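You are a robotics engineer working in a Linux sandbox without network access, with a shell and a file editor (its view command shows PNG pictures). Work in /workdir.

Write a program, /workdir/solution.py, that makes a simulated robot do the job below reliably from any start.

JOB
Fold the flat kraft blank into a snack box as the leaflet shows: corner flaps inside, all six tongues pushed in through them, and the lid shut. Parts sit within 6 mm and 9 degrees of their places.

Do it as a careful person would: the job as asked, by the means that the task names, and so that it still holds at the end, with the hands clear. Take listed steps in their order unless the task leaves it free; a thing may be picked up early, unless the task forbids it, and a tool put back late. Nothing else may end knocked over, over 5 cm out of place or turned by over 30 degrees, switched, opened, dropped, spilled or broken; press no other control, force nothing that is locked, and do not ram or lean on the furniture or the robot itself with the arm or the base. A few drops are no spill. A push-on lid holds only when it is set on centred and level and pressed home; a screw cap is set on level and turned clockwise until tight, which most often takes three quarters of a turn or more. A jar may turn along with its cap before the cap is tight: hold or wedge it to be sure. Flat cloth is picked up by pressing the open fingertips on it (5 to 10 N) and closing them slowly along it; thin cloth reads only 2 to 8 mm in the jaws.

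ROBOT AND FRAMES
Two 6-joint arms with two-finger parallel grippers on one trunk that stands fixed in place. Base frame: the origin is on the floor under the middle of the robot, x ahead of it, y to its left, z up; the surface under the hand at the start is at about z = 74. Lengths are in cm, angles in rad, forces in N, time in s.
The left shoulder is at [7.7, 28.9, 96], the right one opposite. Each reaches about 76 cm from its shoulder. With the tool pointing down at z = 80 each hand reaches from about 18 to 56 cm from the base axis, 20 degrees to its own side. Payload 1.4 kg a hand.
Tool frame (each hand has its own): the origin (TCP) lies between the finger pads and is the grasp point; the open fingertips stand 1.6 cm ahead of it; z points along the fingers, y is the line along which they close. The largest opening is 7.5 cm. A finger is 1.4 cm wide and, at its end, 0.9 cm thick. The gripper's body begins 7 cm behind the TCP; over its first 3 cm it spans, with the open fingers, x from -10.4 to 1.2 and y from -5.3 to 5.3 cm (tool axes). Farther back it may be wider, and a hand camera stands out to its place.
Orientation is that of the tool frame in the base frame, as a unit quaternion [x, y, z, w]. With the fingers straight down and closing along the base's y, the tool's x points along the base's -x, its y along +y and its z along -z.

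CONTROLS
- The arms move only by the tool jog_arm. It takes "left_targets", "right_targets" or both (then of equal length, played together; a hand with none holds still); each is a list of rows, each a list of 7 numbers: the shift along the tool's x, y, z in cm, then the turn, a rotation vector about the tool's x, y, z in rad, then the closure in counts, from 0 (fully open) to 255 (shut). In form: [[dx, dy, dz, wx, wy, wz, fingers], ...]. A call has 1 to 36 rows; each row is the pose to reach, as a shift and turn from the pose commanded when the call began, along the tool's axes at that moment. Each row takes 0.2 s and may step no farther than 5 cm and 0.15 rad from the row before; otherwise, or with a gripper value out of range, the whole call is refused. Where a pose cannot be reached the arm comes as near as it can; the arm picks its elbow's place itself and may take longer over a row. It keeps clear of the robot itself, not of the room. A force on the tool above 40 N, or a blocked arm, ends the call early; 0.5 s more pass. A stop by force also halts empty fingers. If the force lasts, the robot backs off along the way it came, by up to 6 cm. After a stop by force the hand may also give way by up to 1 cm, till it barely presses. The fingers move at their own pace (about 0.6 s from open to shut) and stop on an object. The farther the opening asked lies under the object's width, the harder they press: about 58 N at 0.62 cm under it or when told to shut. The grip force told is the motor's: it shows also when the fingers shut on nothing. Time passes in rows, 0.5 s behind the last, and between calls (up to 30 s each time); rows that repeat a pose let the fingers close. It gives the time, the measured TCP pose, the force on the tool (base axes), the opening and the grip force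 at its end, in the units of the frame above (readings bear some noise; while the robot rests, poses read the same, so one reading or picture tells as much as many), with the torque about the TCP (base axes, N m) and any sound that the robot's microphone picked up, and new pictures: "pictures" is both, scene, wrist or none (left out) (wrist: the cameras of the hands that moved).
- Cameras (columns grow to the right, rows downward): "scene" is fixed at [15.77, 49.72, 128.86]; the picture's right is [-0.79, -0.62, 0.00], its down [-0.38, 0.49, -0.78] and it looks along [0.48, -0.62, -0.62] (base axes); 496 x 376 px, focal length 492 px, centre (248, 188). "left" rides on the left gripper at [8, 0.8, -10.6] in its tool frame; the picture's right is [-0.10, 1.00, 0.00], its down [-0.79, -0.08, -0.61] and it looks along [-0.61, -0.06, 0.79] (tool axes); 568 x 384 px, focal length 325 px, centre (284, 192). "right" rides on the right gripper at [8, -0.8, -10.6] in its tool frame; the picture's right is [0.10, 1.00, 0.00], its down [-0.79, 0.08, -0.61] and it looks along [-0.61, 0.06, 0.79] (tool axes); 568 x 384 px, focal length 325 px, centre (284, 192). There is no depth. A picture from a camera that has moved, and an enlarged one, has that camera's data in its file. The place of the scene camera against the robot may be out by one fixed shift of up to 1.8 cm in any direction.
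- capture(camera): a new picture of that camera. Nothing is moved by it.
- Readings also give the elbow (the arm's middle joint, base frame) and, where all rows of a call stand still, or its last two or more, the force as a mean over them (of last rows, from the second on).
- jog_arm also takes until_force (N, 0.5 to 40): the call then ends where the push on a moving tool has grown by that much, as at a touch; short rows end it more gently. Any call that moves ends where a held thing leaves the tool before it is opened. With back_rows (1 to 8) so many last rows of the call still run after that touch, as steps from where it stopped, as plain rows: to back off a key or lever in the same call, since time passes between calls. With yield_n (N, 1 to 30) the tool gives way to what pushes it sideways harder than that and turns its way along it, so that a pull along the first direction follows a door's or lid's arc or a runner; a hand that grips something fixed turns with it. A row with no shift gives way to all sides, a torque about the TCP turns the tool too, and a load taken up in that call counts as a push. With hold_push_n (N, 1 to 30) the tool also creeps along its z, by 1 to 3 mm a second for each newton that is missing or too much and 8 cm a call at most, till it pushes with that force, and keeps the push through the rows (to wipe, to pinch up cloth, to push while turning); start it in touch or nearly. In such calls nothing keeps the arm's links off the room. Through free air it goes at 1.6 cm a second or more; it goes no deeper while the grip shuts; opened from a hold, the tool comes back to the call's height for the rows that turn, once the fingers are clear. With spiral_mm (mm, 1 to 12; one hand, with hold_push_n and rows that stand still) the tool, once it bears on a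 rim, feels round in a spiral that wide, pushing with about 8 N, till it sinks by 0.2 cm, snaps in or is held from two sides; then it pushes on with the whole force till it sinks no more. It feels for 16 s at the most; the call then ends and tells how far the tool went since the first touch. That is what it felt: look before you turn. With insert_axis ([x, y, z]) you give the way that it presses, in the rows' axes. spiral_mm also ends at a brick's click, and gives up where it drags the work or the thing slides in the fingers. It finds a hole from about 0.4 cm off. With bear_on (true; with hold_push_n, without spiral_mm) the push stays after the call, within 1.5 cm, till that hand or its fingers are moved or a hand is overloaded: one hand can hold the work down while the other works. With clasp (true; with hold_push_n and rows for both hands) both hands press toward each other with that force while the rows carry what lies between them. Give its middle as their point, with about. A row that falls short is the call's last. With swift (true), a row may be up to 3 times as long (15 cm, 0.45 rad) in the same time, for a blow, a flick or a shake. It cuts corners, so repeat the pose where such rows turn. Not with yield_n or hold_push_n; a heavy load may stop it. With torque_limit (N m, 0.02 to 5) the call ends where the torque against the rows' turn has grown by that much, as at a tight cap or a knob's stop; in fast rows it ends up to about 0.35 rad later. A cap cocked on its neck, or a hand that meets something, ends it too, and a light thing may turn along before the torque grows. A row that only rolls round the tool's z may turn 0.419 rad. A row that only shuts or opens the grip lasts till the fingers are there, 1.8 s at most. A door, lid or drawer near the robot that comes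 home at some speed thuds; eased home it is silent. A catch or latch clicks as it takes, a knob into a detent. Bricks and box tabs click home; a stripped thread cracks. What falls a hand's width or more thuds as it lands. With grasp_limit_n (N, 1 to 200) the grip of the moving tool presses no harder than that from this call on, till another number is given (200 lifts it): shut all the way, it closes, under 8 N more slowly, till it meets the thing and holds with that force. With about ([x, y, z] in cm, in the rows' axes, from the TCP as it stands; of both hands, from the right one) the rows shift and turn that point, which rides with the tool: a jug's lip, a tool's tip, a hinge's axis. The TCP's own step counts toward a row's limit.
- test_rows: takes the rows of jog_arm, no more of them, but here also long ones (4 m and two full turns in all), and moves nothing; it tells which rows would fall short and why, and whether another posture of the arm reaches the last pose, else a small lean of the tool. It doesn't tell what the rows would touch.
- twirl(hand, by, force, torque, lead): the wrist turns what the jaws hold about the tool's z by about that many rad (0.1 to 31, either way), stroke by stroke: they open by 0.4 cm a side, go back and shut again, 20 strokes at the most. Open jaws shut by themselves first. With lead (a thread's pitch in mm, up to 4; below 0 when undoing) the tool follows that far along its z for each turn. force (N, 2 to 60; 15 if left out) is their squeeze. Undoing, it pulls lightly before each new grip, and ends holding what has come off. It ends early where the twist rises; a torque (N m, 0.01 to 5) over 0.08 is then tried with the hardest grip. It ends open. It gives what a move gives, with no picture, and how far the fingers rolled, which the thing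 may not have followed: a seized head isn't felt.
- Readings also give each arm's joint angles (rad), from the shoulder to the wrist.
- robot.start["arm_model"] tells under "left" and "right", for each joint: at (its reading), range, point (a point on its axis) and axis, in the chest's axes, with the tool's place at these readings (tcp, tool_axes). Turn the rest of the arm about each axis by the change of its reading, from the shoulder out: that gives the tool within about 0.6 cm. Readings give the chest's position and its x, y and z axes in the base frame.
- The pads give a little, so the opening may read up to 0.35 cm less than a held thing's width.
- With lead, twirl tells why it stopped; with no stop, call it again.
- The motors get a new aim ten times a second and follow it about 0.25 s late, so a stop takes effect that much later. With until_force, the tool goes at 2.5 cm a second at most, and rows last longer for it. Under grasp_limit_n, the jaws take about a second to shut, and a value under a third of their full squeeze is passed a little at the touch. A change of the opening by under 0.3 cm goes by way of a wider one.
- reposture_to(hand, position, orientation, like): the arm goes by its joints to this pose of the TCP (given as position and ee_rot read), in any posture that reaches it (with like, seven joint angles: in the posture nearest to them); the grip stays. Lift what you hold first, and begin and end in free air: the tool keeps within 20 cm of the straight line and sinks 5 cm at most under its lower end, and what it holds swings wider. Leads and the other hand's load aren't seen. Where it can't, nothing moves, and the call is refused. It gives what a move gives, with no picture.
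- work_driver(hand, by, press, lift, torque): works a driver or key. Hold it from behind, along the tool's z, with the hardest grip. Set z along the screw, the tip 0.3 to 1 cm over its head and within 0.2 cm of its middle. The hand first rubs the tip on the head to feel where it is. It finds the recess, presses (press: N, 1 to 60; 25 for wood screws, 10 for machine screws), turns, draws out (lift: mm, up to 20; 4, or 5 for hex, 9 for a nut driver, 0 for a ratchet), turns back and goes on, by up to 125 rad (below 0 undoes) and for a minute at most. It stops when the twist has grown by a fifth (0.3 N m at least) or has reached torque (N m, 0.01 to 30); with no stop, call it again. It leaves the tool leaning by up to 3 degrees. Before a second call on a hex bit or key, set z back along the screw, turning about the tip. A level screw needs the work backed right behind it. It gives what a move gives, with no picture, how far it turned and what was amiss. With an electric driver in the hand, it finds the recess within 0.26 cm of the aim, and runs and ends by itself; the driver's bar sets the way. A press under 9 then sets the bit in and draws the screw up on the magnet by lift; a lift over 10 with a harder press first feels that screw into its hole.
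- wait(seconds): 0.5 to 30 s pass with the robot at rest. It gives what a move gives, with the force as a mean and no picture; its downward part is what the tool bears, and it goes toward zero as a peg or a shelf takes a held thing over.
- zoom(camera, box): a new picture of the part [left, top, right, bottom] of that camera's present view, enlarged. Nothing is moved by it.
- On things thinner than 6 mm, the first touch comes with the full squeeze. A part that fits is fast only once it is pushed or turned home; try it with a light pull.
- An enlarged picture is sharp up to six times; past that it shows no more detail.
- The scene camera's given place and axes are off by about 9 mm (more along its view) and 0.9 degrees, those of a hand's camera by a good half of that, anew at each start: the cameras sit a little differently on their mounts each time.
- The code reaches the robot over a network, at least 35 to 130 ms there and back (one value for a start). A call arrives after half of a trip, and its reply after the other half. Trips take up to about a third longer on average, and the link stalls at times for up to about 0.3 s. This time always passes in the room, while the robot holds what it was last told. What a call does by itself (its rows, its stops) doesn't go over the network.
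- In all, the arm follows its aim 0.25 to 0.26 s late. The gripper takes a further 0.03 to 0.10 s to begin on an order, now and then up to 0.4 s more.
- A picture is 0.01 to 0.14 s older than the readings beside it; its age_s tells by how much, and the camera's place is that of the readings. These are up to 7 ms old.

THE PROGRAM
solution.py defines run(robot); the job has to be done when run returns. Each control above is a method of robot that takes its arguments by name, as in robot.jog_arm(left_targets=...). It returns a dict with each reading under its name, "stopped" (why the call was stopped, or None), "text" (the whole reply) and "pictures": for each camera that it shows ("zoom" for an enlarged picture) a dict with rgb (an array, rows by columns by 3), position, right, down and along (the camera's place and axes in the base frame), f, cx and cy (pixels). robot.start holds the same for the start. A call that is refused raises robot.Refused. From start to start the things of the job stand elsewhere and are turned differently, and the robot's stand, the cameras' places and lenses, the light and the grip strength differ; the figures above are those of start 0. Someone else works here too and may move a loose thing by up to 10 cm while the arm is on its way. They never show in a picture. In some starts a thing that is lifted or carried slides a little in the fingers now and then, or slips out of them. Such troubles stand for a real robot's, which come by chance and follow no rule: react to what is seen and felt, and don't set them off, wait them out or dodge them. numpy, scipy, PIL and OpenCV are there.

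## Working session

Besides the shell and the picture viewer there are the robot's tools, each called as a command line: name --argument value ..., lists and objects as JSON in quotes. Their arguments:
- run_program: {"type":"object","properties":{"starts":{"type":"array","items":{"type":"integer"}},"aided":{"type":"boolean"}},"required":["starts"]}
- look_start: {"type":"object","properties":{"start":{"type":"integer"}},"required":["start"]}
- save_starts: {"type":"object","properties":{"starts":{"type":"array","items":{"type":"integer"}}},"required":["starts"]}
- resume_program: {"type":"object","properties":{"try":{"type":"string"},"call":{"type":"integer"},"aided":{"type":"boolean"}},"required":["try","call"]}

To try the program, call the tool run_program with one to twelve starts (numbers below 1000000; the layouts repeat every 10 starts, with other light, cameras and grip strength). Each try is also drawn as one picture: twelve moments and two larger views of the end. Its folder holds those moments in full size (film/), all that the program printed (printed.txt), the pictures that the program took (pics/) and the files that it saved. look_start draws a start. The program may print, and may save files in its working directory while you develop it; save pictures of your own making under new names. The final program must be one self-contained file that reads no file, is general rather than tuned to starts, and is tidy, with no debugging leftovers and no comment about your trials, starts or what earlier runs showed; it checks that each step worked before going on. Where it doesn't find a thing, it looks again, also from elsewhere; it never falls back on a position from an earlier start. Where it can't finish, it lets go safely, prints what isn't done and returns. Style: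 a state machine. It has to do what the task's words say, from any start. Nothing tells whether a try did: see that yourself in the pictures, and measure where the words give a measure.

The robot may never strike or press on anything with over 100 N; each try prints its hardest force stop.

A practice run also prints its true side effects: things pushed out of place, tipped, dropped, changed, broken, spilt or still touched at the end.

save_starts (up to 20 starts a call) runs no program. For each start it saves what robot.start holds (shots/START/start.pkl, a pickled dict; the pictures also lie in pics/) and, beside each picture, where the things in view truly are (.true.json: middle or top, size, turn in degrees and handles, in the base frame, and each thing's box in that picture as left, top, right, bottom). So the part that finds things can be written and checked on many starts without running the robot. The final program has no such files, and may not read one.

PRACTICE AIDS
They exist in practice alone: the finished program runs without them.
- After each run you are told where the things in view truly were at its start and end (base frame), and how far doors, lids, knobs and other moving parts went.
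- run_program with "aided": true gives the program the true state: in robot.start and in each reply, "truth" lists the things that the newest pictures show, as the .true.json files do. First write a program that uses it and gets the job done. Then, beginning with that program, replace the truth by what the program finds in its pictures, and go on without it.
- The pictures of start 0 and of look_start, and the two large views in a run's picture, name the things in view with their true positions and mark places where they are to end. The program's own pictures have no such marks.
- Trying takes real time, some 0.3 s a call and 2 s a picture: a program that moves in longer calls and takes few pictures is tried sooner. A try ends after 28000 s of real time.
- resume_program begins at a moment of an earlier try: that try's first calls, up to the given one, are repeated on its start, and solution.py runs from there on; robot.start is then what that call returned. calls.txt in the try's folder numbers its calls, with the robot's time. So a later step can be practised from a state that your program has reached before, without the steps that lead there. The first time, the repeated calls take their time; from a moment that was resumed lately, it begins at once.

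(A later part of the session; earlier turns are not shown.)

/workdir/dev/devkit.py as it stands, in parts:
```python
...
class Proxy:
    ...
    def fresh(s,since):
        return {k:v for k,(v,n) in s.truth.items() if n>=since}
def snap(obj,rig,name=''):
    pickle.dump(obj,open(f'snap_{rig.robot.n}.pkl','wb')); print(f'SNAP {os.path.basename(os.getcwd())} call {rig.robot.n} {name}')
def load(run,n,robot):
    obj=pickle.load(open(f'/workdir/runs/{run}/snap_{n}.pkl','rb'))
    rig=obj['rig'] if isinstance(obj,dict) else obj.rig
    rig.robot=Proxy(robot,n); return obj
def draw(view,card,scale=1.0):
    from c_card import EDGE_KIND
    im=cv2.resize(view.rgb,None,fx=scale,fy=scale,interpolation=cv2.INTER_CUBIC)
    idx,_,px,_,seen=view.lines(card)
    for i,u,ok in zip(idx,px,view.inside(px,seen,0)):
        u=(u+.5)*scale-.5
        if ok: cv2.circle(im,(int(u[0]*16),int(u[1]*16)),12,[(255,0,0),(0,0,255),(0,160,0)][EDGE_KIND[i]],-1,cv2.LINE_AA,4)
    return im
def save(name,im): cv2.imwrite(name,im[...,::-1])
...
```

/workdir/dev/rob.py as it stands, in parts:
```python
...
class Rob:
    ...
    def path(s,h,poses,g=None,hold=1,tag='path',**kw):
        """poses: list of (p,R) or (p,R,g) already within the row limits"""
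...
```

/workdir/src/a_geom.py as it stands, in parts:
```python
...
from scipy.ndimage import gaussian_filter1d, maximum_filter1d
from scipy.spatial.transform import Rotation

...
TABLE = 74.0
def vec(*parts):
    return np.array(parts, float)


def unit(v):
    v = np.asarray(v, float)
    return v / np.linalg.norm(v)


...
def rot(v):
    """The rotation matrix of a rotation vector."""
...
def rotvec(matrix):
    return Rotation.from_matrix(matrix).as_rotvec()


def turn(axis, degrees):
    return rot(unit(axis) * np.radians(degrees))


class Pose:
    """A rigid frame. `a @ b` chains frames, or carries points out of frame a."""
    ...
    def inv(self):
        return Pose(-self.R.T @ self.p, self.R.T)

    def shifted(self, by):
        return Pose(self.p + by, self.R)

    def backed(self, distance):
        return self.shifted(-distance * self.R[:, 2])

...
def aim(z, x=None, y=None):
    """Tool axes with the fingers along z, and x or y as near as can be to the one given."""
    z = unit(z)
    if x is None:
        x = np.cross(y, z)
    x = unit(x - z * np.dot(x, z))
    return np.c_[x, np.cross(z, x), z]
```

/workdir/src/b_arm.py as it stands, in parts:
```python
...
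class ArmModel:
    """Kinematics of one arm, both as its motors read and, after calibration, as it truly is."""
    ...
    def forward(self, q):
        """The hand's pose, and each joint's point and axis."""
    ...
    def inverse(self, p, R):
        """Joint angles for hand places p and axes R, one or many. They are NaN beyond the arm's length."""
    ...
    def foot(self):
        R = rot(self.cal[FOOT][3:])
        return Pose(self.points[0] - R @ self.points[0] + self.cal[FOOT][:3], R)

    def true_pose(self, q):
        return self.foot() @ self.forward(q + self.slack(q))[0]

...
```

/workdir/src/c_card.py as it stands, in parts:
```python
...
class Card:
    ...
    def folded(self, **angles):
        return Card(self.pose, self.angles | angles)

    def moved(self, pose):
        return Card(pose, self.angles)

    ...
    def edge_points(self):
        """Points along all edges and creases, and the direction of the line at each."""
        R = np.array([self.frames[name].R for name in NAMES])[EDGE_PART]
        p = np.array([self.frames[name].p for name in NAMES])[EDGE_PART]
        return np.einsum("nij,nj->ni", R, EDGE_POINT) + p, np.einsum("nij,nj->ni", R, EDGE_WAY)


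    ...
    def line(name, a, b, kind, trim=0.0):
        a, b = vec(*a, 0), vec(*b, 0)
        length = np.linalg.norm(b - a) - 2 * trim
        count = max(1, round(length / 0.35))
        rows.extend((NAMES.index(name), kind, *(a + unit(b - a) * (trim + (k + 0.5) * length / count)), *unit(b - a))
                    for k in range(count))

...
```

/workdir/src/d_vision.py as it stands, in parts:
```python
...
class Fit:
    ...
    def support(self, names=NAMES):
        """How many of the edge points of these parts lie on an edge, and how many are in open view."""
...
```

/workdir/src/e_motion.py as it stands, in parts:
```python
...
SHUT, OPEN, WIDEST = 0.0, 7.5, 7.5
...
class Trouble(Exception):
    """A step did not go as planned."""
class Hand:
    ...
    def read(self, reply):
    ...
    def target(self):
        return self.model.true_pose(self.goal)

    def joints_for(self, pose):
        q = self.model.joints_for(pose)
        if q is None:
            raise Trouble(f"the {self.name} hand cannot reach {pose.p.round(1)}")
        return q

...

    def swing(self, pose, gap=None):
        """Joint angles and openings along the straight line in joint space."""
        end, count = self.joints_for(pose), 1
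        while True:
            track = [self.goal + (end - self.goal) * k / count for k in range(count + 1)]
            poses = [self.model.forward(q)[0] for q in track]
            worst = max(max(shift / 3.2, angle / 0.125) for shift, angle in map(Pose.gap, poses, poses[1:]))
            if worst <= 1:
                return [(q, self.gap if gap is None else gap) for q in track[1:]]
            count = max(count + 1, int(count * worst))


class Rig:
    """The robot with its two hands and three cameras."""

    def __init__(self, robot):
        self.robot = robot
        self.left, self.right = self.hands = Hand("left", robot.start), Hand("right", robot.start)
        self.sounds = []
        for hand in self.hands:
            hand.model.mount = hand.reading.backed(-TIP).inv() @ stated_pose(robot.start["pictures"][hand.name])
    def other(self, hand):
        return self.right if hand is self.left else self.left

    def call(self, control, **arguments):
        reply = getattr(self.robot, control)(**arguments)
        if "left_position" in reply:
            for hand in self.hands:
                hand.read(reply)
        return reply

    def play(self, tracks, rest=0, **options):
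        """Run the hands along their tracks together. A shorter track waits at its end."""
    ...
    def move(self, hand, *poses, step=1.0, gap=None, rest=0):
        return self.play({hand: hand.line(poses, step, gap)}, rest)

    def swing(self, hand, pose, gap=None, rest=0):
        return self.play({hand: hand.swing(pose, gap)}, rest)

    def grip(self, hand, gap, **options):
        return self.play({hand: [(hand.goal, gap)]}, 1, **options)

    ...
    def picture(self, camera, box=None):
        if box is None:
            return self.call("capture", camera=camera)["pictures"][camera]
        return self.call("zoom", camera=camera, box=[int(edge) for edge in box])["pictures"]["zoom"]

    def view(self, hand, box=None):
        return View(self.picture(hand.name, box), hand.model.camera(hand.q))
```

```bash
cd /workdir; cat > src/g_plan.py <<'EOF'
from f_calib import *  # DEV

# ---------------------------------------------------------------- keeping clear

TIP_HALF, TIP_THICK, TIP_LENGTH = 0.7, 0.55, 1.3
# The steps of a finger behind its tip: least x, most x, thickness, and from where to where along z.
FINGER_STEPS = ((-3.3, 0.7, 0.7, -3.0, -TIP_LENGTH), (-4.8, 0.7, 1.45, -4.7, -3.0),
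                (-7.8, 0.8, 2.2, -6.4, -4.7), (-10.4, 1.0, 2.7, -8.1, -6.4))
# The body, the motor, the camera's bar and the camera: least x, most x, half width, and from where to where along z.
BODY_BLOCKS = ((-10.4, 1.2, 5.3, -11.6, -8.1), (-7.5, -1.3, 3.1, -18.0, -11.6),
               (-1.3, 7.0, 1.5, -14.5, -11.5), (6.2, 10.8, 2.9, -15.8, -11.4))
GRID_LOW, GRID_STEP, GRID_SIZE = vec(-15, 0, -22), 0.2, (150, 55, 130)
ARM_RADII = vec(3.6, 3.6, 4.6, 4, 4, 4, 4, 5, 4.5, 4.5, 4.5)


def wanted_room(z):
    """The clearance that a part of the hand should have, by its place along the fingers."""
    return 0.3 + 0.09 * np.abs(z)


class HandShape:
    """The hand at one opening, but for its fingertips: a table of distances, and points on its surface."""

    known = {}

    @classmethod
    def of(cls, gap):
        gap = round(2 * gap) / 2
        if gap not in cls.known:
            cls.known[gap] = cls(gap)
        return cls.known[gap]

    def __init__(self, gap):
        boxes = [((x0, gap / 2, z0), (x1, gap / 2 + t, z1)) for x0, x1, t, z0, z1 in FINGER_STEPS]
        boxes += [((x0, -half, z0), (x1, half, z1)) for x0, x1, half, z0, z1 in BODY_BLOCKS]
        axes = np.ix_(*(GRID_LOW[k] + GRID_STEP * (np.arange(GRID_SIZE[k], dtype="f4") + 0.5) for k in range(3)))
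        distance, skin, corners = np.inf, [], []
        for low, high in boxes:
            x, y, z = (np.maximum(low[k] - axes[k], axes[k] - high[k]) for k in range(3))
            outside = np.sqrt(np.maximum(x, 0) ** 2 + np.maximum(y, 0) ** 2 + np.maximum(z, 0) ** 2)
            distance = np.minimum(distance, outside + np.minimum(np.maximum(np.maximum(x, y), z), 0))
            grid = np.stack(np.meshgrid(*(np.linspace(a, b, int((b - a) / 1.6) + 2) for a, b in zip(low, high))), -1)
            ends = ((grid == low) | (grid == high)).sum(-1)
            skin.append(grid[ends > 0])
            corners.append(grid[ends == 3])
        self.lack = (wanted_room(axes[2]) - distance).astype("f4").ravel()
        skin.append([(0, gap / 2 + 0.3, 0)])
        self.skin, self.corners = (np.unique(np.vstack([np.vstack(v), np.vstack(v) * (1, -1, 1)]), axis=0)
                                   for v in (skin, corners))

    def shortfall(self, p, R, points):
        """For each hand pose, by how much the nearest of the points is too near."""
        local = (points[None] - p[:, None]).astype("f4") @ R.astype("f4")
        local[..., 1] = np.abs(local[..., 1])
        cells = np.clip((local - GRID_LOW.astype("f4")) / GRID_STEP, 0, np.array(GRID_SIZE, "f4") - 1).astype("i4")
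        return self.lack[(cells[..., 0] * GRID_SIZE[1] + cells[..., 1]) * GRID_SIZE[2] + cells[..., 2]].max(1)


def arm_spheres(model, q, p, R):
    """The middles of spheres that cover the arm from its wrist to its shoulder."""
    angles = q - JOINT_SQUARE
    swing, shoulder, pitch = -model.side * angles[:, :1], angles[:, 1:2], angles[:, 1:4].sum(1)[:, None]
    out = np.cos(swing) * X + np.sin(swing) * Y
    wrist, start = p + R @ WRIST_IN_HAND, vec(6, 30 * model.side, 96) + 2 * out
    elbow = start + UPPER_ARM * (np.sin(shoulder) * out + np.cos(shoulder) * Z)
    knuckle = wrist + WRIST_DROP * (np.sin(pitch) * out + np.cos(pitch) * Z)
    return np.stack([wrist, wrist + 6 * (np.cos(pitch) * out - np.sin(pitch) * Z)]
                    + [knuckle + (elbow - knuckle) * k / 5 for k in range(6)]
                    + [elbow + (start - elbow) * k / 4 for k in (1, 2, 3)], 1)


def spread_card():
    """Points over all panels, each with the distance from the fingertips within which it counts."""
    rows = []
    for name in PANELS:
        x0, x1, y0, y1 = PARTS[name][3]
        nx, ny = 4 * int((x1 - x0) / 1.4 + 1), 4 * int((y1 - y0) / 1.4 + 1)
        for i in range(nx + 1):
            for j in range(ny + 1):
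                level = (i % 2 + j % 2 == 0) + (i % 4 + j % 4 == 0) + (i in (0, nx) or j in (0, ny))
                rows.append((NAMES.index(name), x0 + (x1 - x0) * i / nx, y0 + (y1 - y0) * j / ny, 0,
                             (4.5, 9, 99, 99)[level]))
    rows = np.array(rows)
    return rows[:, 0].astype(int), rows[:, 1:4], rows[:, 4]


SKIN_PART, SKIN_POINT, SKIN_RANGE = spread_card()


def card_skin(card, near, without=()):
    R = np.array([card.frames[name].R for name in NAMES])[SKIN_PART]
    points = np.einsum("nij,nj->ni", R, SKIN_POINT) + np.array([card.frames[name].p for name in NAMES])[SKIN_PART]
    wanted = ~np.isin(SKIN_PART, [NAMES.index(name) for name in without])
    return points[wanted & (np.linalg.norm(points - near, axis=1) < SKIN_RANGE)]


class Room:
    """What one hand has to keep clear of, besides the card: the table, standing things and the other arm."""

    def __init__(self, hand, things, other=None, other_q=None, other_gap=0):
        self.model, self.things, self.spheres = hand.model, things, np.full((len(ARM_RADII), 3), 999.0)
        if other is not None:
            pose = other.model.true_pose(other_q)
            self.things = np.vstack([things, pose @ HandShape.of(other_gap).skin])
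            self.spheres = arm_spheres(other.model, other_q[None], pose.p[None], pose.R[None])[0]

    def joints(self, p, R):
        back = self.model.foot().inv()
        return self.model.inverse(back @ p, back.R @ R) - self.model.cal[ZEROS]

    def shortfall(self, q, p, R, gap, points):
        """For each pose, by how much the hand or arm comes too near to anything, in cm."""
        shape, middle = HandShape.of(gap), p.mean(0)
        points = np.vstack([points, self.things])
        points = points[np.linalg.norm(points - middle, axis=1) < 32 + np.ptp(p, axis=0).max()]
        heights = p[:, 2:] + R[:, 2] @ shape.corners.T - TABLE
        arm = arm_spheres(self.model, q, p, R)
        body = np.concatenate([arm, (p[:, None] + (R @ [(-4.4, -7.5, -1.5, 8.5), (0,) * 4,
                                                        (-14, -9, -9, -13.5)]).transpose(0, 2, 1))], 1)
        radii = np.r_[ARM_RADII, 3.5, 5.5, 5.5, 3]
        between = np.linalg.norm(body[:, :, None] - self.spheres, axis=3) - radii[:, None] - ARM_RADII
        near = np.linalg.norm(arm[:, :5, None] - points[::5], axis=3).min(2) - ARM_RADII[:5]
        return np.max([shape.shortfall(p, R, points), (wanted_room(shape.corners[:, 2]) - heights).max(1),
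                       2 - between.min((1, 2)), 2 - near.min(1), (2 + TABLE + ARM_RADII - arm[..., 2]).max(1)], 0)


class Touch:
    """A station of a stroke: the card as it then is, and where the fingertips are to be.

    With a normal, the tips stand on the plane through the point. `finger` picks one finger of an open hand."""

    def __init__(self, card, point, normal=None, gap=SHUT, finger=0, back=0.0, without=()):
        self.card, self.point, self.normal = card, point, normal
        self.gap, self.finger, self.back, self.without = gap, finger, back, without

    def places(self, R):
        p = self.point - R[..., 2] * self.back - R[..., 1] * self.finger * (self.gap + TIP_THICK) / 2
        if self.normal is not None:
            half = vec(TIP_HALF, TIP_THICK / 2 if self.finger else TIP_THICK + self.gap / 2, 0)
            p = p + (np.abs(self.normal @ R) @ half)[..., None] * self.normal
        return p

    def pose(self, R):
        return Pose(self.places(R), R)


def spread_axes():
    """Tool axes spread over all the ways in which a hand may be held."""
    count = 230
    height = np.linspace(-0.998, 0.25, count)
    around = 2.39996 * np.arange(count)
    ways = np.c_[np.sqrt(1 - height ** 2) * np.cos(around), np.sqrt(1 - height ** 2) * np.sin(around), height]
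    return np.array([aim(way, x=(-1, 0.01, 0.02)) @ turn(Z, roll) for way in ways for roll in range(0, 360, 20)])


ALL_AXES = spread_axes()


def stroke_cost(room, touches, R, liking):
    """The cost of a stroke with each of the tool axes R, and its worst shortfall of clearance."""
    cost, worst = np.zeros(len(R)) + liking(R), np.full(len(R), -np.inf)
    places = [touch.places(R) for touch in touches]
    joints = [room.joints(p, R) for p in places]
    spare = np.min([np.minimum(q - JOINT_LOW, JOINT_HIGH - q).min(1) for q in joints], 0)
    stretch = np.min([q[:, 2] for q in joints], 0)
    cost += np.where(spare > 0.07, 3 * np.maximum(0.25 - spare, 0) + np.maximum(0.7 - stretch, 0), np.inf)
    for k in np.argsort([min(k % 3, 1) for k in range(len(touches))], kind="stable"):
        live = np.flatnonzero(cost + 3 * np.maximum(worst, 0) < np.min(cost) + 8)
        worst[np.setdiff1d(np.arange(len(R)), live)] = np.inf
        if len(live):
            touch = touches[k]
            lack = room.shortfall(joints[k][live], places[k][live], R[live], touch.gap,
                                  card_skin(touch.card, touch.point, touch.without))
            worst[live] = np.maximum(worst[live], lack)
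    return cost + 3 * np.maximum(worst, 0) + 0.3 * np.maximum(worst, -1), worst


def best_axes(room, touches, liking=lambda R: 0, choices=ALL_AXES, refine=True):
    """The tool axes with which a stroke is best made, its cost and its worst shortfall of clearance."""
    random = np.random.default_rng(0)
    for spread in (0.12, 0.05, 0) if refine else (0,):
        cost, worst = stroke_cost(room, touches, choices, liking)
        order = np.argsort(cost)[:5]
        best = choices[order[0]], cost[order[0]], worst[order[0]]
        wobble = Rotation.from_rotvec(random.normal(0, spread, (30, 3)) * (np.arange(30) > 0)[:, None]).as_matrix()
        choices = (wobble[:, None] @ choices[order]).reshape(-1, 3, 3)
    return best


def find_way(room, start, end, gap, card):
    """Joint angles from which to which the arm swings to get from start to end without touching anything."""
    model, random = room.model, np.random.default_rng(0)

    def lack(joints):
        poses = [model.true_pose(q) for q in joints]
        p, R = np.array([pose.p for pose in poses]), np.array([pose.R for pose in poses])
        points = card_skin(card, p[p[:, 2].argmin()])
        tips = p[:, None] + R[:, None, :, 1] * vec(-0.5, 0.5)[:, None] * gap
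        near = np.linalg.norm(tips[:, :, None] - points, axis=3).min((1, 2))
        return np.max([room.shortfall(np.array(joints), p, R, gap, points), 1.8 - near, TABLE + 1.5 - p[:, 2]], 0)

    def free(a, b):
        count = int(np.abs(nodes[a] - nodes[b]) @ LEVERS / 1.5) + 2
        joints = nodes[a] + np.linspace(0, 1, count)[:, None] * (nodes[b] - nodes[a])
        allowed = np.max([ends[k] - np.abs(joints - nodes[k]) @ LEVERS / 12 for k in (0, 1)], 0)
        return np.all(lack(joints) < np.maximum(allowed, 0) + 0.15)

    nodes, ends = [start, end], lack([start, end]) + 0.2
    for attempt in range(6):
        for _ in range(30):
            near = model.true_pose(nodes[random.integers(2)])
            reach = random.uniform(2, 9 + 4 * attempt)
            pose = near.backed(reach * random.uniform()).shifted(reach * (random.uniform() * Z + random.normal(0, 0.2, 3)))
            q = model.joints_for(Pose(pose.p, rot(random.normal(0, 0.02 * reach, 3)) @ pose.R), 0.08)
            if q is not None and lack([q])[0] < 0:
                nodes.append(q)
        lengths = np.abs(np.array(nodes)[:, None] - nodes) @ LEVERS + 3
        if attempt == 0:
            verdicts = {}
        for pair, verdict in verdicts.items():
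            lengths[pair] *= verdict
        for _ in range(150):
            before = dijkstra(lengths, indices=0, return_predecessors=True)[1]
            if before[1] < 0:
                break
            way = [1]
            while way[0]:
                way.insert(0, before[way[0]])
            for a, b in zip(way, way[1:]):
                if (a, b) not in verdicts:
                    verdicts[a, b] = verdicts[b, a] = free(a, b)
                if not verdicts[a, b]:
                    lengths[a, b] = lengths[b, a] = 0
                    break
            else:
                return [nodes[k] for k in way[1:]]
    return None


LEVERS = vec(40, 35, 30, 22, 18, 9)  # About how far the hand moves with each joint, in cm a rad.
EOF
sed -i 's/^from scipy.spatial.transform import Rotation/from scipy.sparse.csgraph import dijkstra\nfrom scipy.spatial.transform import Rotation/' src/a_geom.py
python3 - <<'EOF'
s=open('/workdir/src/e_motion.py').read()
old=s[s.index('    def swing(self, pose, gap=None):'):s.index('class Rig:')]
new='''    def swing(self, joints, gap=None):
        """Joint angles and openings along straight lines in joint space."""
        whole, start = [], self.goal
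        for end in joints:
            count = 1
            while True:
                track = [start + (end - start) * k / count for k in range(count + 1)]
                poses = [self.model.forward(q)[0] for q in track]
                worst = max(max(shift / 3.2, angle / 0.125) for shift, angle in map(Pose.gap, poses, poses[1:]))
                if worst <= 1:
                    break
                count = max(count + 1, int(count * worst))
            whole, start = whole + track[1:] + [end], end
        return [(q, self.gap if gap is None else gap) for q in whole]


'''
s=s.replace(old,new).replace("return self.play({hand: hand.swing(pose, gap)}, rest)","return self.play({hand: hand.swing([hand.joints_for(pose)], gap)}, rest)")
open('/workdir/src/e_motion.py','w').write(s)
EOF
cat > dev/viz.py <<'EOF'
"""Tiny painter's-algorithm renderer of the planned scene."""
from devkit import *
from g_plan import *
def boxfaces(low,high,P):
    c=np.array([[(low,high)[i][0],(low,high)[j][1],(low,high)[k][2]] for i in (0,1) for j in (0,1) for k in (0,1)],float); c=P@c
    return [c[list(f)] for f in ((0,1,3,2),(4,5,7,6),(0,1,5,4),(2,3,7,6),(0,2,6,4),(1,3,7,5))]
def handfaces(P,gap):
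    out=[]
    for s in (-1,1):
        for x0,x1,t,z0,z1 in FINGER_STEPS+((-.7,.7,.55,-1.3,0),): out+=boxfaces((x0,s*gap/2,z0),(x1,s*(gap/2+t),z1),P)
    for x0,x1,h,z0,z1 in BODY_BLOCKS: out+=boxfaces((x0,-h,z0),(x1,h,z1),P)
    return out
def render(card,hands,eye,at=None,size=(420,340),f=620,extra=()):
    at=card.pose.p+[0,0,5] if at is None else at; eye=at+np.array(eye,float)
    R=aim(at-eye,y=-Z+1e-3*X); W,H=size
    im=np.full((H,W,3),255,np.uint8); zb=np.full((H,W),1e9); ids=np.zeros((H,W),int)
    faces=[(card.corners(n),(225,200,160)) for n in PANELS]+[(card.frames[n]@np.c_[o,np.full(len(o),s)],(250,120,60)) for n,o in TONGUES.items() for s in (-.03,.03)]+[(card.frames[n]@np.c_[o,np.full(len(o),s)],(90,60,30)) for n,o in HOLES.items() for s in (-.03,.03)]
    for k,(P,g) in enumerate(hands): faces+=[(fc,[(110,140,230),(120,200,120),(200,120,200)][k%3]) for fc in handfaces(P,g)]
    faces+=list(extra)
    v,u=np.mgrid[:H,:W]; rays=np.stack([(u-W/2)/f,(v-H/2)/f,np.ones((H,W))],-1)
    for i,(c,col) in enumerate(faces):
        c=(c-eye)@R
        if c[:,2].min()<1: continue
        n=np.cross(c[1]-c[0],c[2]-c[1]); 
        if np.linalg.norm(n)<1e-9: continue
        n=unit(n); m=np.zeros((H,W),np.uint8); cv2.fillPoly(m,[np.round((c[:,:2]/c[:,2:]*f+[W/2,H/2])*16).astype(np.int32)],1,shift=4); m=m>0
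        d=(c[0]@n)/(rays[m]@n+1e-12); ok=(d<zb[m])&(d>0); idx=tuple(a[ok] for a in np.nonzero(m))
        zb[idx]=d[ok]; ids[idx]=i+1; im[idx]=np.array(col)*(.55+.45*abs(n@unit([.3,-.5,.8])))
    e=(ids!=np.roll(ids,1,0))|(ids!=np.roll(ids,1,1)); im[e]=im[e]//2
    return im
def sheet(ims,cols,name='/tmp/v.png'):
    ims=list(ims)+[np.full_like(ims[0],255)]*(-len(ims)%cols)
    save(name,np.vstack([np.hstack(ims[i:i+cols]) for i in range(0,len(ims),cols)]))
def descr(R,C=None):
    R=R if C is None else C.R.T@R
    z=R[:,2]; return 'az%.0f el%.0f x%s'%(np.degrees(np.arctan2(z[1],z[0])),np.degrees(np.arcsin(-z[2])),R[:,0].round(1))
class FakeHand:
    def __init__(s,name): s.name=name; s.model=ArmModel(1 if name=='left' else -1)
EOF
cat > /tmp/t1.py <<'EOF'
import sys; sys.path.insert(0,'/workdir/dev')
from viz import *
o=pickle.load(open('/workdir/runs/011_start7/snap_204.pkl','rb')); rig=o['rig']; L,R=rig.hands
card=o['cal'].card.folded(front=86,wallL=0); C=card.pose
none=np.zeros((0,3))
def sweep(card,name,angles,point):
    out=[]
    for a in angles:
        c=card.folded(**{name:a}); F=c.frames[name]; out.append(Touch(c,F@(*point,-.05),-F.R[:,2]))
    return out
t=time.time()
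st=sweep(card,'frontflapL',range(-10,151,20),(-11.3,-11.2))
r=best_axes(Room(R,none),st); print(descr(r[0]),r[1:],time.time()-t)
ims=[]
qs=[R.model.joints_for(s.pose(r[0])) for s in st]
hold=[Touch(s.card,C@(-9.5,2.5,.05),Z) for s in st[::2]]
room=Room(L,none,R,qs[4],0)
l=best_axes(room,hold); print(descr(l[0]),l[1:],time.time()-t)
for s in st[::3]+st[-1:]:
    ims.append(render(s.card,[(hold[0].pose(l[0]),0),(s.pose(r[0]),0)],(-45,-10,30)))
sheet(ims,2)
w=find_way(Room(L,none,R,R.goal,0),L.goal,L.model.joints_for(hold[0].pose(l[0]).backed(3)),0,card); print(w,time.time()-t)
EOF
python3 /tmp/t1.py
```

```text
az62 el86 x[-0.5  0.8  0. ] (np.float64(-0.07110037207603455), np.float64(-0.2370012402534485)) 3.529369354248047
az-83 el60 x[-1.   0.  -0.1] (np.float64(-0.22240430467967134), np.float64(-0.7413476822655711)) 5.42233419418335
[array([0.6 , 0.58, 1.99, 0.14, 1.18, 0.67])] 7.509089946746826
```

View /tmp/v.png

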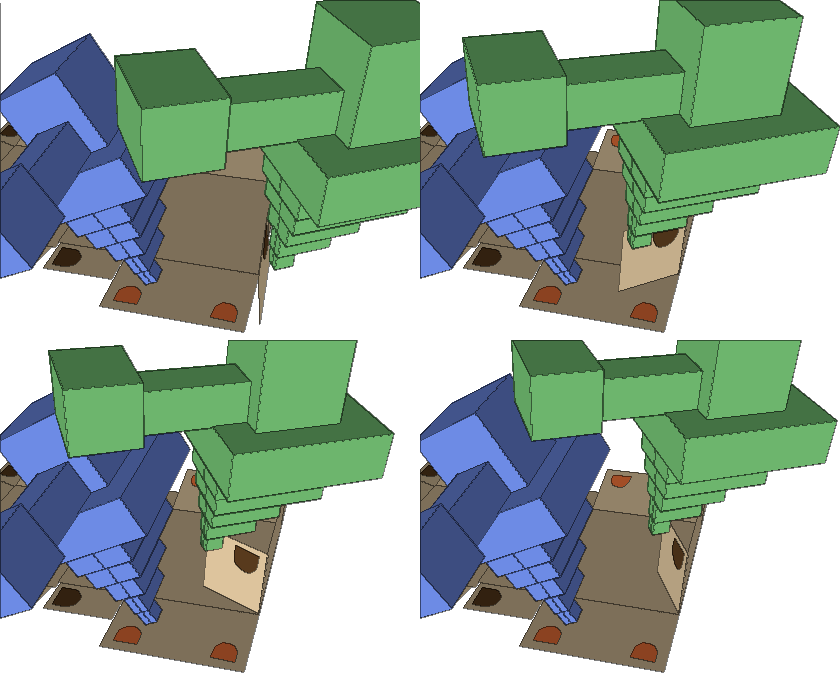

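```bash
cd /workdir; python3 - <<'EOF'
s=open('/workdir/src/g_plan.py').read()
old=s[s.index('class Touch:'):s.index('def spread_axes():')]
new='''class Touch:
    """A station of a stroke: the card as it then is, and where the fingertips are to be.

    With a normal, the tips stand on the plane through the point. `finger` picks one finger of an open hand.
    The tool's axes are those of the stroke, turned by `ride`."""

    def __init__(self, card, point, normal=None, gap=SHUT, finger=0, back=0.0, ride=np.eye(3), without=()):
        self.card, self.point, self.normal, self.ride = card, point, normal, ride
        self.gap, self.finger, self.back, self.without = gap, finger, back, without

    def place(self, axes):
        R = self.ride @ axes
        p = self.point - R[..., 2] * self.back - R[..., 1] * self.finger * (self.gap + TIP_THICK) / 2
        if self.normal is not None:
            half = vec(TIP_HALF, TIP_THICK / 2 if self.finger else TIP_THICK + self.gap / 2, 0)
            p = p + (np.abs(self.normal @ R) @ half)[..., None] * self.normal
        return p, R

    def pose(self, axes):
        return Pose(*self.place(axes))


'''
s=s.replace(old,new)
s=s.replace('''    places = [touch.places(R) for touch in touches]
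    joints = [room.joints(p, R) for p in places]''','''    places = [touch.place(R) for touch in touches]
    joints = [room.joints(*place) for place in places]''')
s=s.replace("room.shortfall(joints[k][live], places[k][live], R[live], touch.gap,","room.shortfall(joints[k][live], places[k][0][live], places[k][1][live], touch.gap,")
s=s.replace('''ALL_AXES = spread_axes()
''','''ALL_AXES = spread_axes()
PINCH_AXES = np.array([turn(Z, angle) @ aim(X, y=way) for angle in range(0, 360, 5) for way in (Z, -Z)])
''')
open('/workdir/src/g_plan.py','w').write(s)
EOF
cat > dev/xp.py <<'EOF'
"""Experiment helpers."""
from viz import *
NONE=np.zeros((0,3))
def collar(x,y):
    a=np.linspace(0,6.28,60); return np.array([(x+7.7*np.cos(t),y+7.7*np.sin(t),z) for t in a for z in (75.5,77.4)])
class X_:
    def __init__(s,rig,card,things=NONE): s.rig,s.card,s.things=rig,card,things; s.L,s.R=rig.hands
    def room(s,h,q=None,gap=None):
        o=s.rig.other(h); return Room(h,s.things,o,o.goal if q is None else q,o.gap if gap is None else gap)
    def plan(s,h,touches,room=None,**kw):
        r=best_axes(room or s.room(h),touches,**kw); print('  plan',h.name,descr(touches[0].ride@r[0],s.card.pose),'cost %.2f lack %.2f'%r[1:]); return r[0]
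    def go(s,h,pose,gap=SHUT):
        w=find_way(s.room(h),h.goal,h.joints_for(pose),max(gap,h.gap),s.card)
        if w is None: raise Trouble('no way')
        s.rig.play({h:h.swing(w,gap)})
    def run(s,h,touches,A,step=1.,rest=0):
        tr=[]; g=h.goal
        for t in touches:
            tr+=h.line([t.pose(A)],step,t.gap); h.goal=tr[-1][0]
        h.goal=g
        return s.rig.play({h:tr},rest)
    def look(s,*names,cams=('scene',),update=True):
        n=s.rig.robot.n+1
        for c in cams: s.rig.picture(c)
        t=s.rig.robot.fresh(n); b=s.rig.robot.box
        if update: s.card=s.card.folded(**t)
        return ' '.join(f'{k}={t.get(k,"?")}' for k in names)+(f" box={b[0]['centre']} {b[0]['yaw']} t{b[0]['tilt']}" if b and b[1]>=n else '')
    def locate(s,cams,spread=5):
        vs=[s.rig.view(h) for h in cams]
        f=Fit(s.card,vs,(.5,.5,.02,.05,.05,3),{n:spread for n in PANELS},(.03,.03,.03,.1,.1,.1)); s.card=f.card
        print('  locate',f.card.pose.p,np.degrees(rotvec(f.card.pose.R)),f.support(),{n:round(a,1) for n,a in f.card.angles.items() if abs(a)>15})
        for k,v in enumerate(vs): save(f'loc_{s.rig.robot.n}_{k}.png',draw(v,f.card,1.5))
    def where(s,h): return s.card.pose.inv()@h.pose.p
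    def show(s,name,eyes=((-45,-10,30),)):
        sheet([render(s.card,[(h.pose,h.gap) for h in s.rig.hands],e) for e in eyes],len(eyes),name)
def sweep(card,name,angles,point,side=-1,**kw):
    out=[]
    for a in angles:
        c=card.folded(**{name:a}); F=c.frames[name]; out.append(Touch(c,F@(*point,.05*side),side*F.R[:,2],**kw))
    return out
def carry(card,name,angles,point,**kw):
    out=[]
    for a in angles:
        c=card.folded(**{name:a}); F=c.frames[name]; out.append(Touch(c,F@(*point,0),ride=F.R,without=(name,),**kw))
    return out
EOF
cat > solution.py <<'EOF'
import sys
sys.path.insert(0,'/workdir/dev')
from xp import *
def run(robot):
    o=load('011_start7',204,robot); rig,cal=o['rig'],o['cal']; L,R=rig.hands; C=cal.card.pose
    x=X_(rig,cal.card.folded(front=86.3).moved(Pose(C.p+[.2,-.4,0],turn(Z,-1)@C.R)),collar(41,-28))
    rig.move(R,Pose(C@[0,-12,10],R.target.R)); rig.move(L,L.target.shifted(4*Z),rest=1)
    x.locate([L,R]); c=x.card.folded(wallL=0); C=c.pose
    st=carry(c,'frontflapL',range(0,151,10),(-11.0,-11.0))
    A=x.plan(R,st[::3],Room(R,x.things),choices=PINCH_AXES,refine=False)
    hold=[Touch(s.card,C@(-9.5,3,.05),Z) for s in st[::5]]
    room=x.room(L,R.model.joints_for(st[9].pose(A))); room.things=np.vstack([room.things]+[s.pose(A)@HandShape.of(0).skin for s in st[::5]])
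    B=x.plan(L,hold,room)
    x.go(L,hold[0].pose(B).shifted(3*Z)); rig.move(L,hold[0].pose(B).shifted(-1.2*Z),rest=2); print('L',x.where(L),L.force,x.look('wallL','front','frontflapL'))
    x.card=x.card.folded(wallL=0)
    x.go(R,st[0].pose(A).backed(3),2.5); rig.move(R,st[0].pose(A),rest=1); rig.grip(R,0,grasp_limit_n=15); rig.grip(R,0)
    print('pinched',x.look('front','frontflapL'),R.force)
    for k in (5,10,15):
        x.run(R,st[k-4:k+1],A,rest=2); print(k*10,x.look('front','frontflapL','wallL'),R.force,x.where(R))
    rig.call('wait',seconds=5)
    x.run(R,st[14:8:-1],A); rig.grip(R,2.5); rig.move(R,R.target.backed(4),rest=1); print('released',x.look('front','frontflapL','wallL',cams=('scene','right')))
    snap(dict(rig=rig,x=x),rig)
EOF
```

```text
(no output)
```

resume_program --try "011_start7" --call 204 --aided true

```text
start 7: the program crashed; ended at 473 s after 7 calls; force stops 0; side effects: kraft left side is still touched; picture: runs/015_start7/film.png
truly, at the start (base frame, cm): kraft snack box middle [44.6, -4.2, 74.0], turned -1.0 degrees; kraft snack box left back tongue middle [33.1, 0.0, 75.0], turned to -0.0 degrees (shut 65.0, open 0.0); kraft snack box left lid skirt middle [36.1, 13.9, 74.3], turned to 12.0 degrees (shut 90.0, open 0.0); kraft snack box left back corner flap middle [36.3, 4.5, 74.0], turned to 0.0 degrees (shut 90.0, open 0.0); kraft snack box left lid tongue middle [35.9, 17.7, 74.4], turned to -0.0 degrees (shut 36.0, open 0.0); kraft snack box left front corner flap middle [34.7, -12.6, 74.7], turned to -0.0 degrees (shut 90.0, open 0.0); kraft snack box left front tongue middle [32.9, -7.8, 75.0], turned to -0.0 degrees (shut 65.0, open 0.0); kraft snack box left lid corner flap middle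 [36.1, 21.2, 74.3], turned to -0.0 degrees (shut 90.0, open 0.0); kraft snack box left wall middle [34.7, -4.0, 74.7], turned to 11.9 degrees (shut 90.0, open 0.0); kraft snack box front wall middle [44.3, -13.0, 74.7], turned to 11.8 degrees (shut 90.0, open 0.0); kraft snack box lid middle [45.0, 13.7, 74.0], turned to -0.0 degrees (shut 90.0, open 0.0); kraft snack box back wall middle [44.8, 4.7, 74.0], turned to -0.0 degrees (shut 90.0, open 0.0); large gold collar middle [43.5, -30.0, 75.7], turned -90.0 degrees; kraft snack box lid lip middle [45.2, 21.0, 74.4], turned to 12.0 degrees (shut 90.0, open 0.0); kraft snack box right front corner flap middle [54.0, -13.1, 74.7], turned to -0.0 degrees (shut 90.0, open 0.0); kraft snack box right back corner flap middle [53.2, 4.0, 74.0], turned to 0.0 degrees (shut 90.0, open 0.0)
truly, at the end (base frame, cm): kraft snack box middle [44.7, -4.4, 74.0], turned -2.0 degrees; kraft snack box left back tongue middle [33.2, -0.1, 74.0], turned to 0.0 degrees (shut 65.0, open 0.0); kraft snack box left wall middle [34.8, -4.1, 74.0], turned to 0.0 degrees (shut 90.0, open 0.0); kraft snack box left back corner flap middle [36.6, 4.4, 74.1], turned to 0.2 degrees (shut 90.0, open 0.0); kraft snack box left front tongue middle [32.9, -7.9, 74.0], turned to 0.0 degrees (shut 65.0, open 0.0); kraft snack box left front corner flap middle [34.9, -10.0, 77.0], turned to -1.4 degrees (shut 90.0, open 0.0); kraft snack box front wall middle [44.5, -10.3, 77.2], turned to 86.1 degrees (shut 90.0, open 0.0); kraft snack box back wall middle [45.0, 4.5, 74.0], turned to 0.0 degrees (shut 90.0, open 0.0); kraft snack box right front corner flap middle [54.1, -10.7, 77.0], turned to -2.0 degrees (shut 90.0, open 0.0); large gold collar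 middle [41.7, -28.6, 75.7], turned -106.0 degrees; kraft snack box left lid skirt middle [36.4, 13.8, 74.3], turned to 12.0 degrees (shut 90.0, open 0.0); kraft snack box lid middle [45.3, 13.6, 74.1], turned to -0.0 degrees (shut 90.0, open 0.0); kraft snack box right back corner flap middle [53.4, 3.8, 74.1], turned to 0.1 degrees (shut 90.0, open 0.0); kraft snack box right wall middle [54.6, -4.7, 74.6], turned to 9.7 degrees (shut 90.0, open 0.0); kraft snack box right back tongue middle [56.4, -0.9, 74.9], turned to -0.0 degrees (shut 65.0, open 0.0); kraft snack box left lid corner flap middle [36.5, 21.1, 74.3], turned to -0.0 degrees (shut 90.0, open 0.0)
truly, parts that move: kraft snack box left back tongue turns from 65 (shut) to 0 (open) degrees: -0 at the start, -0 to -0 on the way, 0 at the end; kraft snack box left lid skirt turns from 90 (shut) to 0 (open) degrees: 12 at the start, 12 to 12 on the way, 12 at the end; kraft snack box left back corner flap turns from 90 (shut) to 0 (open) degrees: 0 at the start, 0 to 0.2 on the way, 0.2 at the end; kraft snack box left lid tongue turns from 36 (shut) to 0 (open) degrees: -0 at the start, -0 to -0 on the way, -0 at the end; kraft snack box left front corner flap turns from 90 (shut) to 0 (open) degrees: -0 at the start, -2 to -0 on the way, -1.4 at the end; kraft snack box left front tongue turns from 65 (shut) to 0 (open) degrees: -0 at the start, -0 to -0 on the way, 0 at the end; kraft snack box left lid corner flap turns from 90 (shut) to 0 (open) degrees: -0 at the start, -0 to -0 on the way, -0 at the end; kraft snack box left wall turns from 90 (shut) to 0 (open) degrees: 11.9 at the start, 0 to 11.9 on the way, 0 at the end
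  locate [44.2  -3.89 74.05] [-0.01 -0.01 -1.28] (505, 531) {'front': np.float64(85.8)}
  plan right az-0 el-0 x[-0.   0.1 -1. ] cost inf lack inf
  plan left az12 el89 x[-0.2  1.   0. ] cost 8.10 lack 2.45
L [-9.58  3.04 -0.1 ] [-0.2  0.2  4.8] wallL=0.0 front=86.1 frontflapL=-1.4 box=[44.7, -4.4, 74.0] -2.0 t0
Traceback (most recent call last):
  File "solution.py", line 16, in run
    x.go(R,st[0].pose(A).backed(3),2.5); rig.move(R,st[0].pose(A),rest=1); rig.grip(R,0,grasp_limit_n=15); rig.grip(R,0)
    ~~~~^^^^^^^^^^^^^^^^^^^^^^^^^^^^^^^
  File "/workdir/dev/xp.py", line 13, in go
    w=find_way(s.room(h),h.goal,h.joints_for(pose),max(gap,h.gap),s.card)
                                ~~~~~~~~~~~~^^^^^^
  File "/workdir/src/e_motion.py", line 46, in joints_for
    raise Trouble(f"the {self.name} hand cannot reach {pose.p.round(1)}")
e_motion.Trouble: the right hand cannot reach [30.1 -9.7 79.3]
```

```bash
cd /workdir; cat >> dev/xp.py <<'EOF'
class FakeRobot:
    """Follows commands exactly; for dry runs."""
    Refused=RuntimeError
    def __init__(s): s.start={}; s.hands=None; s.fake=True
    def bind(s,rig):
        s.rig=rig; s.P={h.name:h.sent for h in rig.hands}; s.g={h.name:h.gap for h in rig.hands}; s.frames=[]
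    def reply(s):
        r=dict(stopped=None,text='',pictures={})
        for h in s.rig.hands:
            n=h.name; P=s.P[n]; T=P.backed(-TIP); q=h.model.inverse(T.p,T.R)
            r.update({n+'_position':P.p,n+'_ee_rot':Rotation.from_matrix(P.R).as_quat(),n+'_joint angles':np.insert(q,2,0),n+'_opening':s.g[n],n+'_force':np.zeros(3)})
        return r
    def jog_arm(s,**k):
        for n in ('left','right'):
            rows=k.get(n+'_targets')
            if rows: r=rows[-1]; s.P[n]=s.P[n]@Pose(r[:3],rot(np.array(r[3:6]))); s.g[n]=7.5*(1-r[6]/255)
        return s.reply()
    def wait(s,**k): return s.reply()
    def capture(s,camera,**k): return dict(stopped=None,text='',pictures={camera:None,'zoom':None})
    zoom=capture
def start(run,n,robot):
    o=load(run,n,robot)
    if getattr(robot,'fake',0): robot.bind(o['rig']); X_.fake=True; X_.locate=lambda *a,**k:None
    return o
X_.fake=False; SHOTS=[]
def shot(x,eye=(-45,-10,30)):
    if X_.fake: SHOTS.append(render(x.card,[(h.pose,h.gap) for h in x.rig.hands],eye))
EOF
cat > dev/dry.py <<'EOF'
import sys,os,runpy,traceback
sys.path.insert(0,'/workdir/dev'); os.makedirs('/tmp/dry',exist_ok=True); os.chdir('/tmp/dry')
import xp
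try: runpy.run_path('/workdir/solution.py')['run'](xp.FakeRobot())
except Exception: traceback.print_exc(limit=-3)
if xp.SHOTS: xp.sheet(xp.SHOTS,3)
EOF
cat > solution.py <<'EOF'
import sys
sys.path.insert(0,'/workdir/dev')
from xp import *
def run(robot):
    o=start('011_start7',204,robot); rig,cal=o['rig'],o['cal']; L,R=rig.hands; C=cal.card.pose
    x=X_(rig,cal.card.folded(front=86.3).moved(Pose(C.p+[.2,-.4,0],turn(Z,-1)@C.R)),collar(41,-28))
    rig.move(R,Pose(C@[0,-12,10],R.target.R)); rig.move(L,L.target.shifted(4*Z),rest=1)
    x.locate([L,R]); c=x.card.folded(wallL=0); C=c.pose
    st=carry(c,'frontflapL',range(40,151,10),(-11.0,-11.0))
    A=x.plan(R,st[::3]+st[-1:],Room(R,x.things),choices=PINCH_AXES,refine=False)
    hold=[Touch(s.card,C@(-9.5,4,.05),Z) for s in st[::5]]
    room=x.room(L,R.model.joints_for(st[6].pose(A))); room.things=np.vstack([room.things]+[s.pose(A)@HandShape.of(0).skin for s in st[::5]])
    B=x.plan(L,hold,room)
    x.go(L,hold[0].pose(B).shifted(3*Z)); rig.move(L,hold[0].pose(B).shifted(-1.2*Z),rest=2); print('L',x.where(L),L.force,x.look('wallL','front','frontflapL'))
    x.card=x.card.folded(wallL=0)
    x.go(R,st[0].pose(A).backed(3),7.5); rig.move(R,st[0].pose(A),rest=1); shot(x); rig.grip(R,0,grasp_limit_n=15); rig.grip(R,0)
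    print('pinched',x.look('front','frontflapL'),R.force)
    for a,b in ((1,6),(6,12)):
        x.run(R,st[a:b],A,rest=2); print(x.look('front','frontflapL','wallL'),R.force,x.where(R)); shot(x)
    rig.call('wait',seconds=5)
    x.run(R,st[10:4:-1],A); rig.grip(R,2.5); rig.move(R,R.target.backed(4),rest=1); print('released',x.look('front','frontflapL','wallL',cams=('scene','right')))
    snap(dict(rig=rig,x=x),rig)
EOF
python3 dev/dry.py
```

```text
  NOTE 205 None ['']
  NOTE 206 None ['']
  plan right az-20 el82 x[ 0.8 -0.6  0.1] cost -0.28 lack -0.95
  plan left az-37 el35 x[-0.6 -0.8 -0.1] cost 1.07 lack 0.32
  NOTE 207 None ['']
  NOTE 208 None ['']
L [-9.43  3.92 -0.7 ] [0. 0. 0.] wallL=? front=? frontflapL=?
  NOTE 210 None ['']
  NOTE 211 None ['']
  NOTE 212 None ['']
  NOTE 213 None ['']
pinched front=? frontflapL=? [0. 0. 0.]
  NOTE 215 None ['']
front=? frontflapL=? wallL=? [0. 0. 0.] [-6.83 -1.9   5.43]
  NOTE 217 None ['']
front=? frontflapL=? wallL=? [0. 0. 0.] [-3.18 -3.99  5.31]
  NOTE 219 None ['']
  NOTE 220 None ['']
  NOTE 221 None ['']
  NOTE 222 None ['']
released front=? frontflapL=? wallL=?
SNAP dry call 224 
```

View /tmp/v.png

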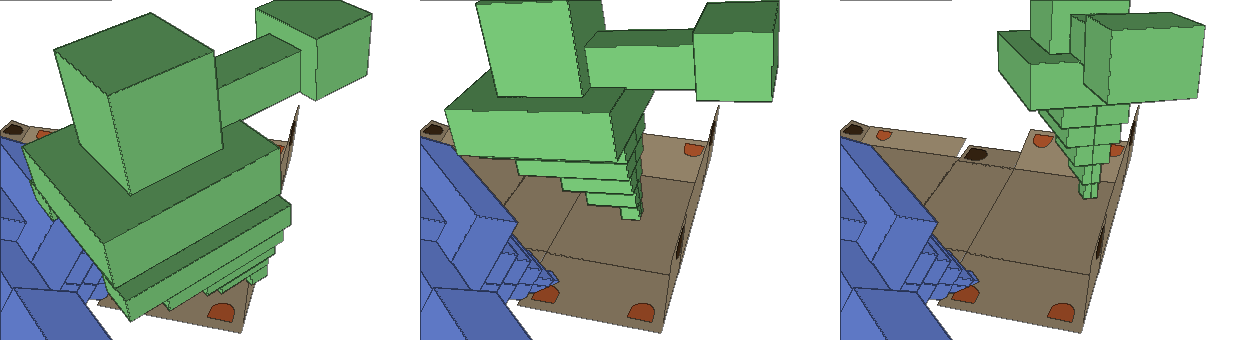

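```bash
cd /workdir; sed -i "s/ex=\[l for l in r\['text'\].split('\\\\n') if not/ex=[l for l in r['text'].split('\\\\n') if l and not/" dev/devkit.py; grep -n "ex=" dev/devkit.py; sed -i "s/{n:round(a,1) for/{n:round(float(a),1) for/" dev/xp.py
```

```text
21:                ex=[l for l in r['text'].split('\n') if l and not l.startswith(('left_','right_','time_s','chest','left joints','right joints'))]
```

resume_program --try "011_start7" --call 204 --aided true

```text
start 7: the program crashed; ended at 460 s after 0 calls; force stops 0; side effects: kraft is still touched; picture: runs/016_start7/film.png
truly, at the start (base frame, cm): kraft snack box middle [44.6, -4.2, 74.0], turned -1.0 degrees; kraft snack box left back tongue middle [33.1, 0.0, 75.0], turned to -0.0 degrees (shut 65.0, open 0.0); kraft snack box left lid skirt middle [36.1, 13.9, 74.3], turned to 12.0 degrees (shut 90.0, open 0.0); kraft snack box left back corner flap middle [36.3, 4.5, 74.0], turned to 0.0 degrees (shut 90.0, open 0.0); kraft snack box left lid tongue middle [35.9, 17.7, 74.4], turned to -0.0 degrees (shut 36.0, open 0.0); kraft snack box left front corner flap middle [34.7, -12.6, 74.7], turned to -0.0 degrees (shut 90.0, open 0.0); kraft snack box left front tongue middle [32.9, -7.8, 75.0], turned to -0.0 degrees (shut 65.0, open 0.0); kraft snack box left lid corner flap middle [36.1, 21.2, 74.3], turned to -0.0 degrees (shut 90.0, open 0.0); kraft snack box left wall middle [34.7, -4.0, 74.7], turned to 11.9 degrees (shut 90.0, open 0.0); kraft snack box front wall middle [44.3, -13.0, 74.7], turned to 11.8 degrees (shut 90.0, open 0.0); kraft snack box lid middle [45.0, 13.7, 74.0], turned to -0.0 degrees (shut 90.0, open 0.0); kraft snack box back wall middle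 [44.8, 4.7, 74.0], turned to -0.0 degrees (shut 90.0, open 0.0); large gold collar middle [43.5, -30.0, 75.7], turned -90.0 degrees; kraft snack box lid lip middle [45.2, 21.0, 74.4], turned to 12.0 degrees (shut 90.0, open 0.0); kraft snack box right front corner flap middle [54.0, -13.1, 74.7], turned to -0.0 degrees (shut 90.0, open 0.0); kraft snack box right back corner flap middle [53.2, 4.0, 74.0], turned to 0.0 degrees (shut 90.0, open 0.0)
truly, at the end (base frame, cm): kraft snack box middle [44.8, -4.5, 74.0], turned -2.0 degrees; kraft snack box front wall middle [44.6, -10.4, 77.2], turned to 86.2 degrees (shut 90.0, open 0.0); kraft snack box back wall middle [45.1, 4.4, 74.1], turned to 0.1 degrees (shut 90.0, open 0.0); kraft snack box left back corner flap middle [36.6, 4.3, 74.1], turned to 0.2 degrees (shut 90.0, open 0.0); kraft snack box right back corner flap middle [53.5, 3.8, 74.1], turned to 0.1 degrees (shut 90.0, open 0.0); kraft snack box left front corner flap middle [34.9, -10.1, 77.0], turned to -2.0 degrees (shut 90.0, open 0.0); kraft snack box left wall middle [34.9, -4.1, 74.6], turned to 9.7 degrees (shut 90.0, open 0.0); kraft snack box right wall middle [54.6, -4.8, 74.6], turned to 9.7 degrees (shut 90.0, open 0.0); kraft snack box right front corner flap middle [54.2, -10.8, 77.0], turned to -2.0 degrees (shut 90.0, open 0.0); kraft snack box left back tongue middle [33.3, -0.2, 74.8], turned to -0.0 degrees (shut 65.0, open 0.0); kraft snack box right front tongue middle [56.2, -8.7, 74.8], turned to -0.0 degrees (shut 65.0, open 0.0); kraft snack box lid middle [45.4, 13.5, 74.1], turned to -0.2 degrees (shut 90.0, open 0.0); large gold collar middle [41.7, -28.6, 75.7], turned -106.0 degrees; kraft snack box left lid skirt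 middle [36.4, 13.8, 74.4], turned to 12.0 degrees (shut 90.0, open 0.0); kraft snack box right lid skirt middle [54.3, 13.2, 74.4], turned to 12.0 degrees (shut 90.0, open 0.0); kraft snack box lid lip middle [45.6, 20.8, 74.4], turned to 12.0 degrees (shut 90.0, open 0.0)
truly, parts that move: kraft snack box left back tongue turns from 65 (shut) to 0 (open) degrees: -0 at the start, -0 to -0 on the way, -0 at the end; kraft snack box left lid skirt turns from 90 (shut) to 0 (open) degrees: 12 at the start, 12 to 12 on the way, 12 at the end; kraft snack box left back corner flap turns from 90 (shut) to 0 (open) degrees: 0 at the start, 0 to 0.2 on the way, 0.2 at the end; kraft snack box left lid tongue turns from 36 (shut) to 0 (open) degrees: -0 at the start, -0 to -0 on the way, -0 at the end; kraft snack box left front corner flap turns from 90 (shut) to 0 (open) degrees: -0 at the start, -2 to -0 on the way, -2 at the end; kraft snack box left front tongue turns from 65 (shut) to 0 (open) degrees: -0 at the start, -0 to -0 on the way, -0 at the end; kraft snack box left lid corner flap turns from 90 (shut) to 0 (open) degrees: -0 at the start, -0 to -0 on the way, -0 at the end; kraft snack box left wall turns from 90 (shut) to 0 (open) degrees: 11.9 at the start, 9.7 to 11.9 on the way, 9.7 at the end
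Traceback (most recent call last):
  File "solution.py", line 5, in run
    o=start('011_start7',204,robot); rig,cal=o['rig'],o['cal']; L,R=rig.hands; C=cal.card.pose
  File "/workdir/dev/xp.py", line 68, in start
    if getattr(robot,'fake',0): robot.bind(o['rig']); X_.fake=True; X_.locate=lambda *a,**k:None
                                ~~~~~~~~~~^^^^^^^^^^
TypeError: Robot.__getattr__.<locals>.call() takes 0 positional arguments but 1 was given
```

```bash
cd /workdir; sed -i "s/if getattr(robot,'fake',0):/if isinstance(robot,FakeRobot):/" dev/xp.py
```

```text
(no output)
```

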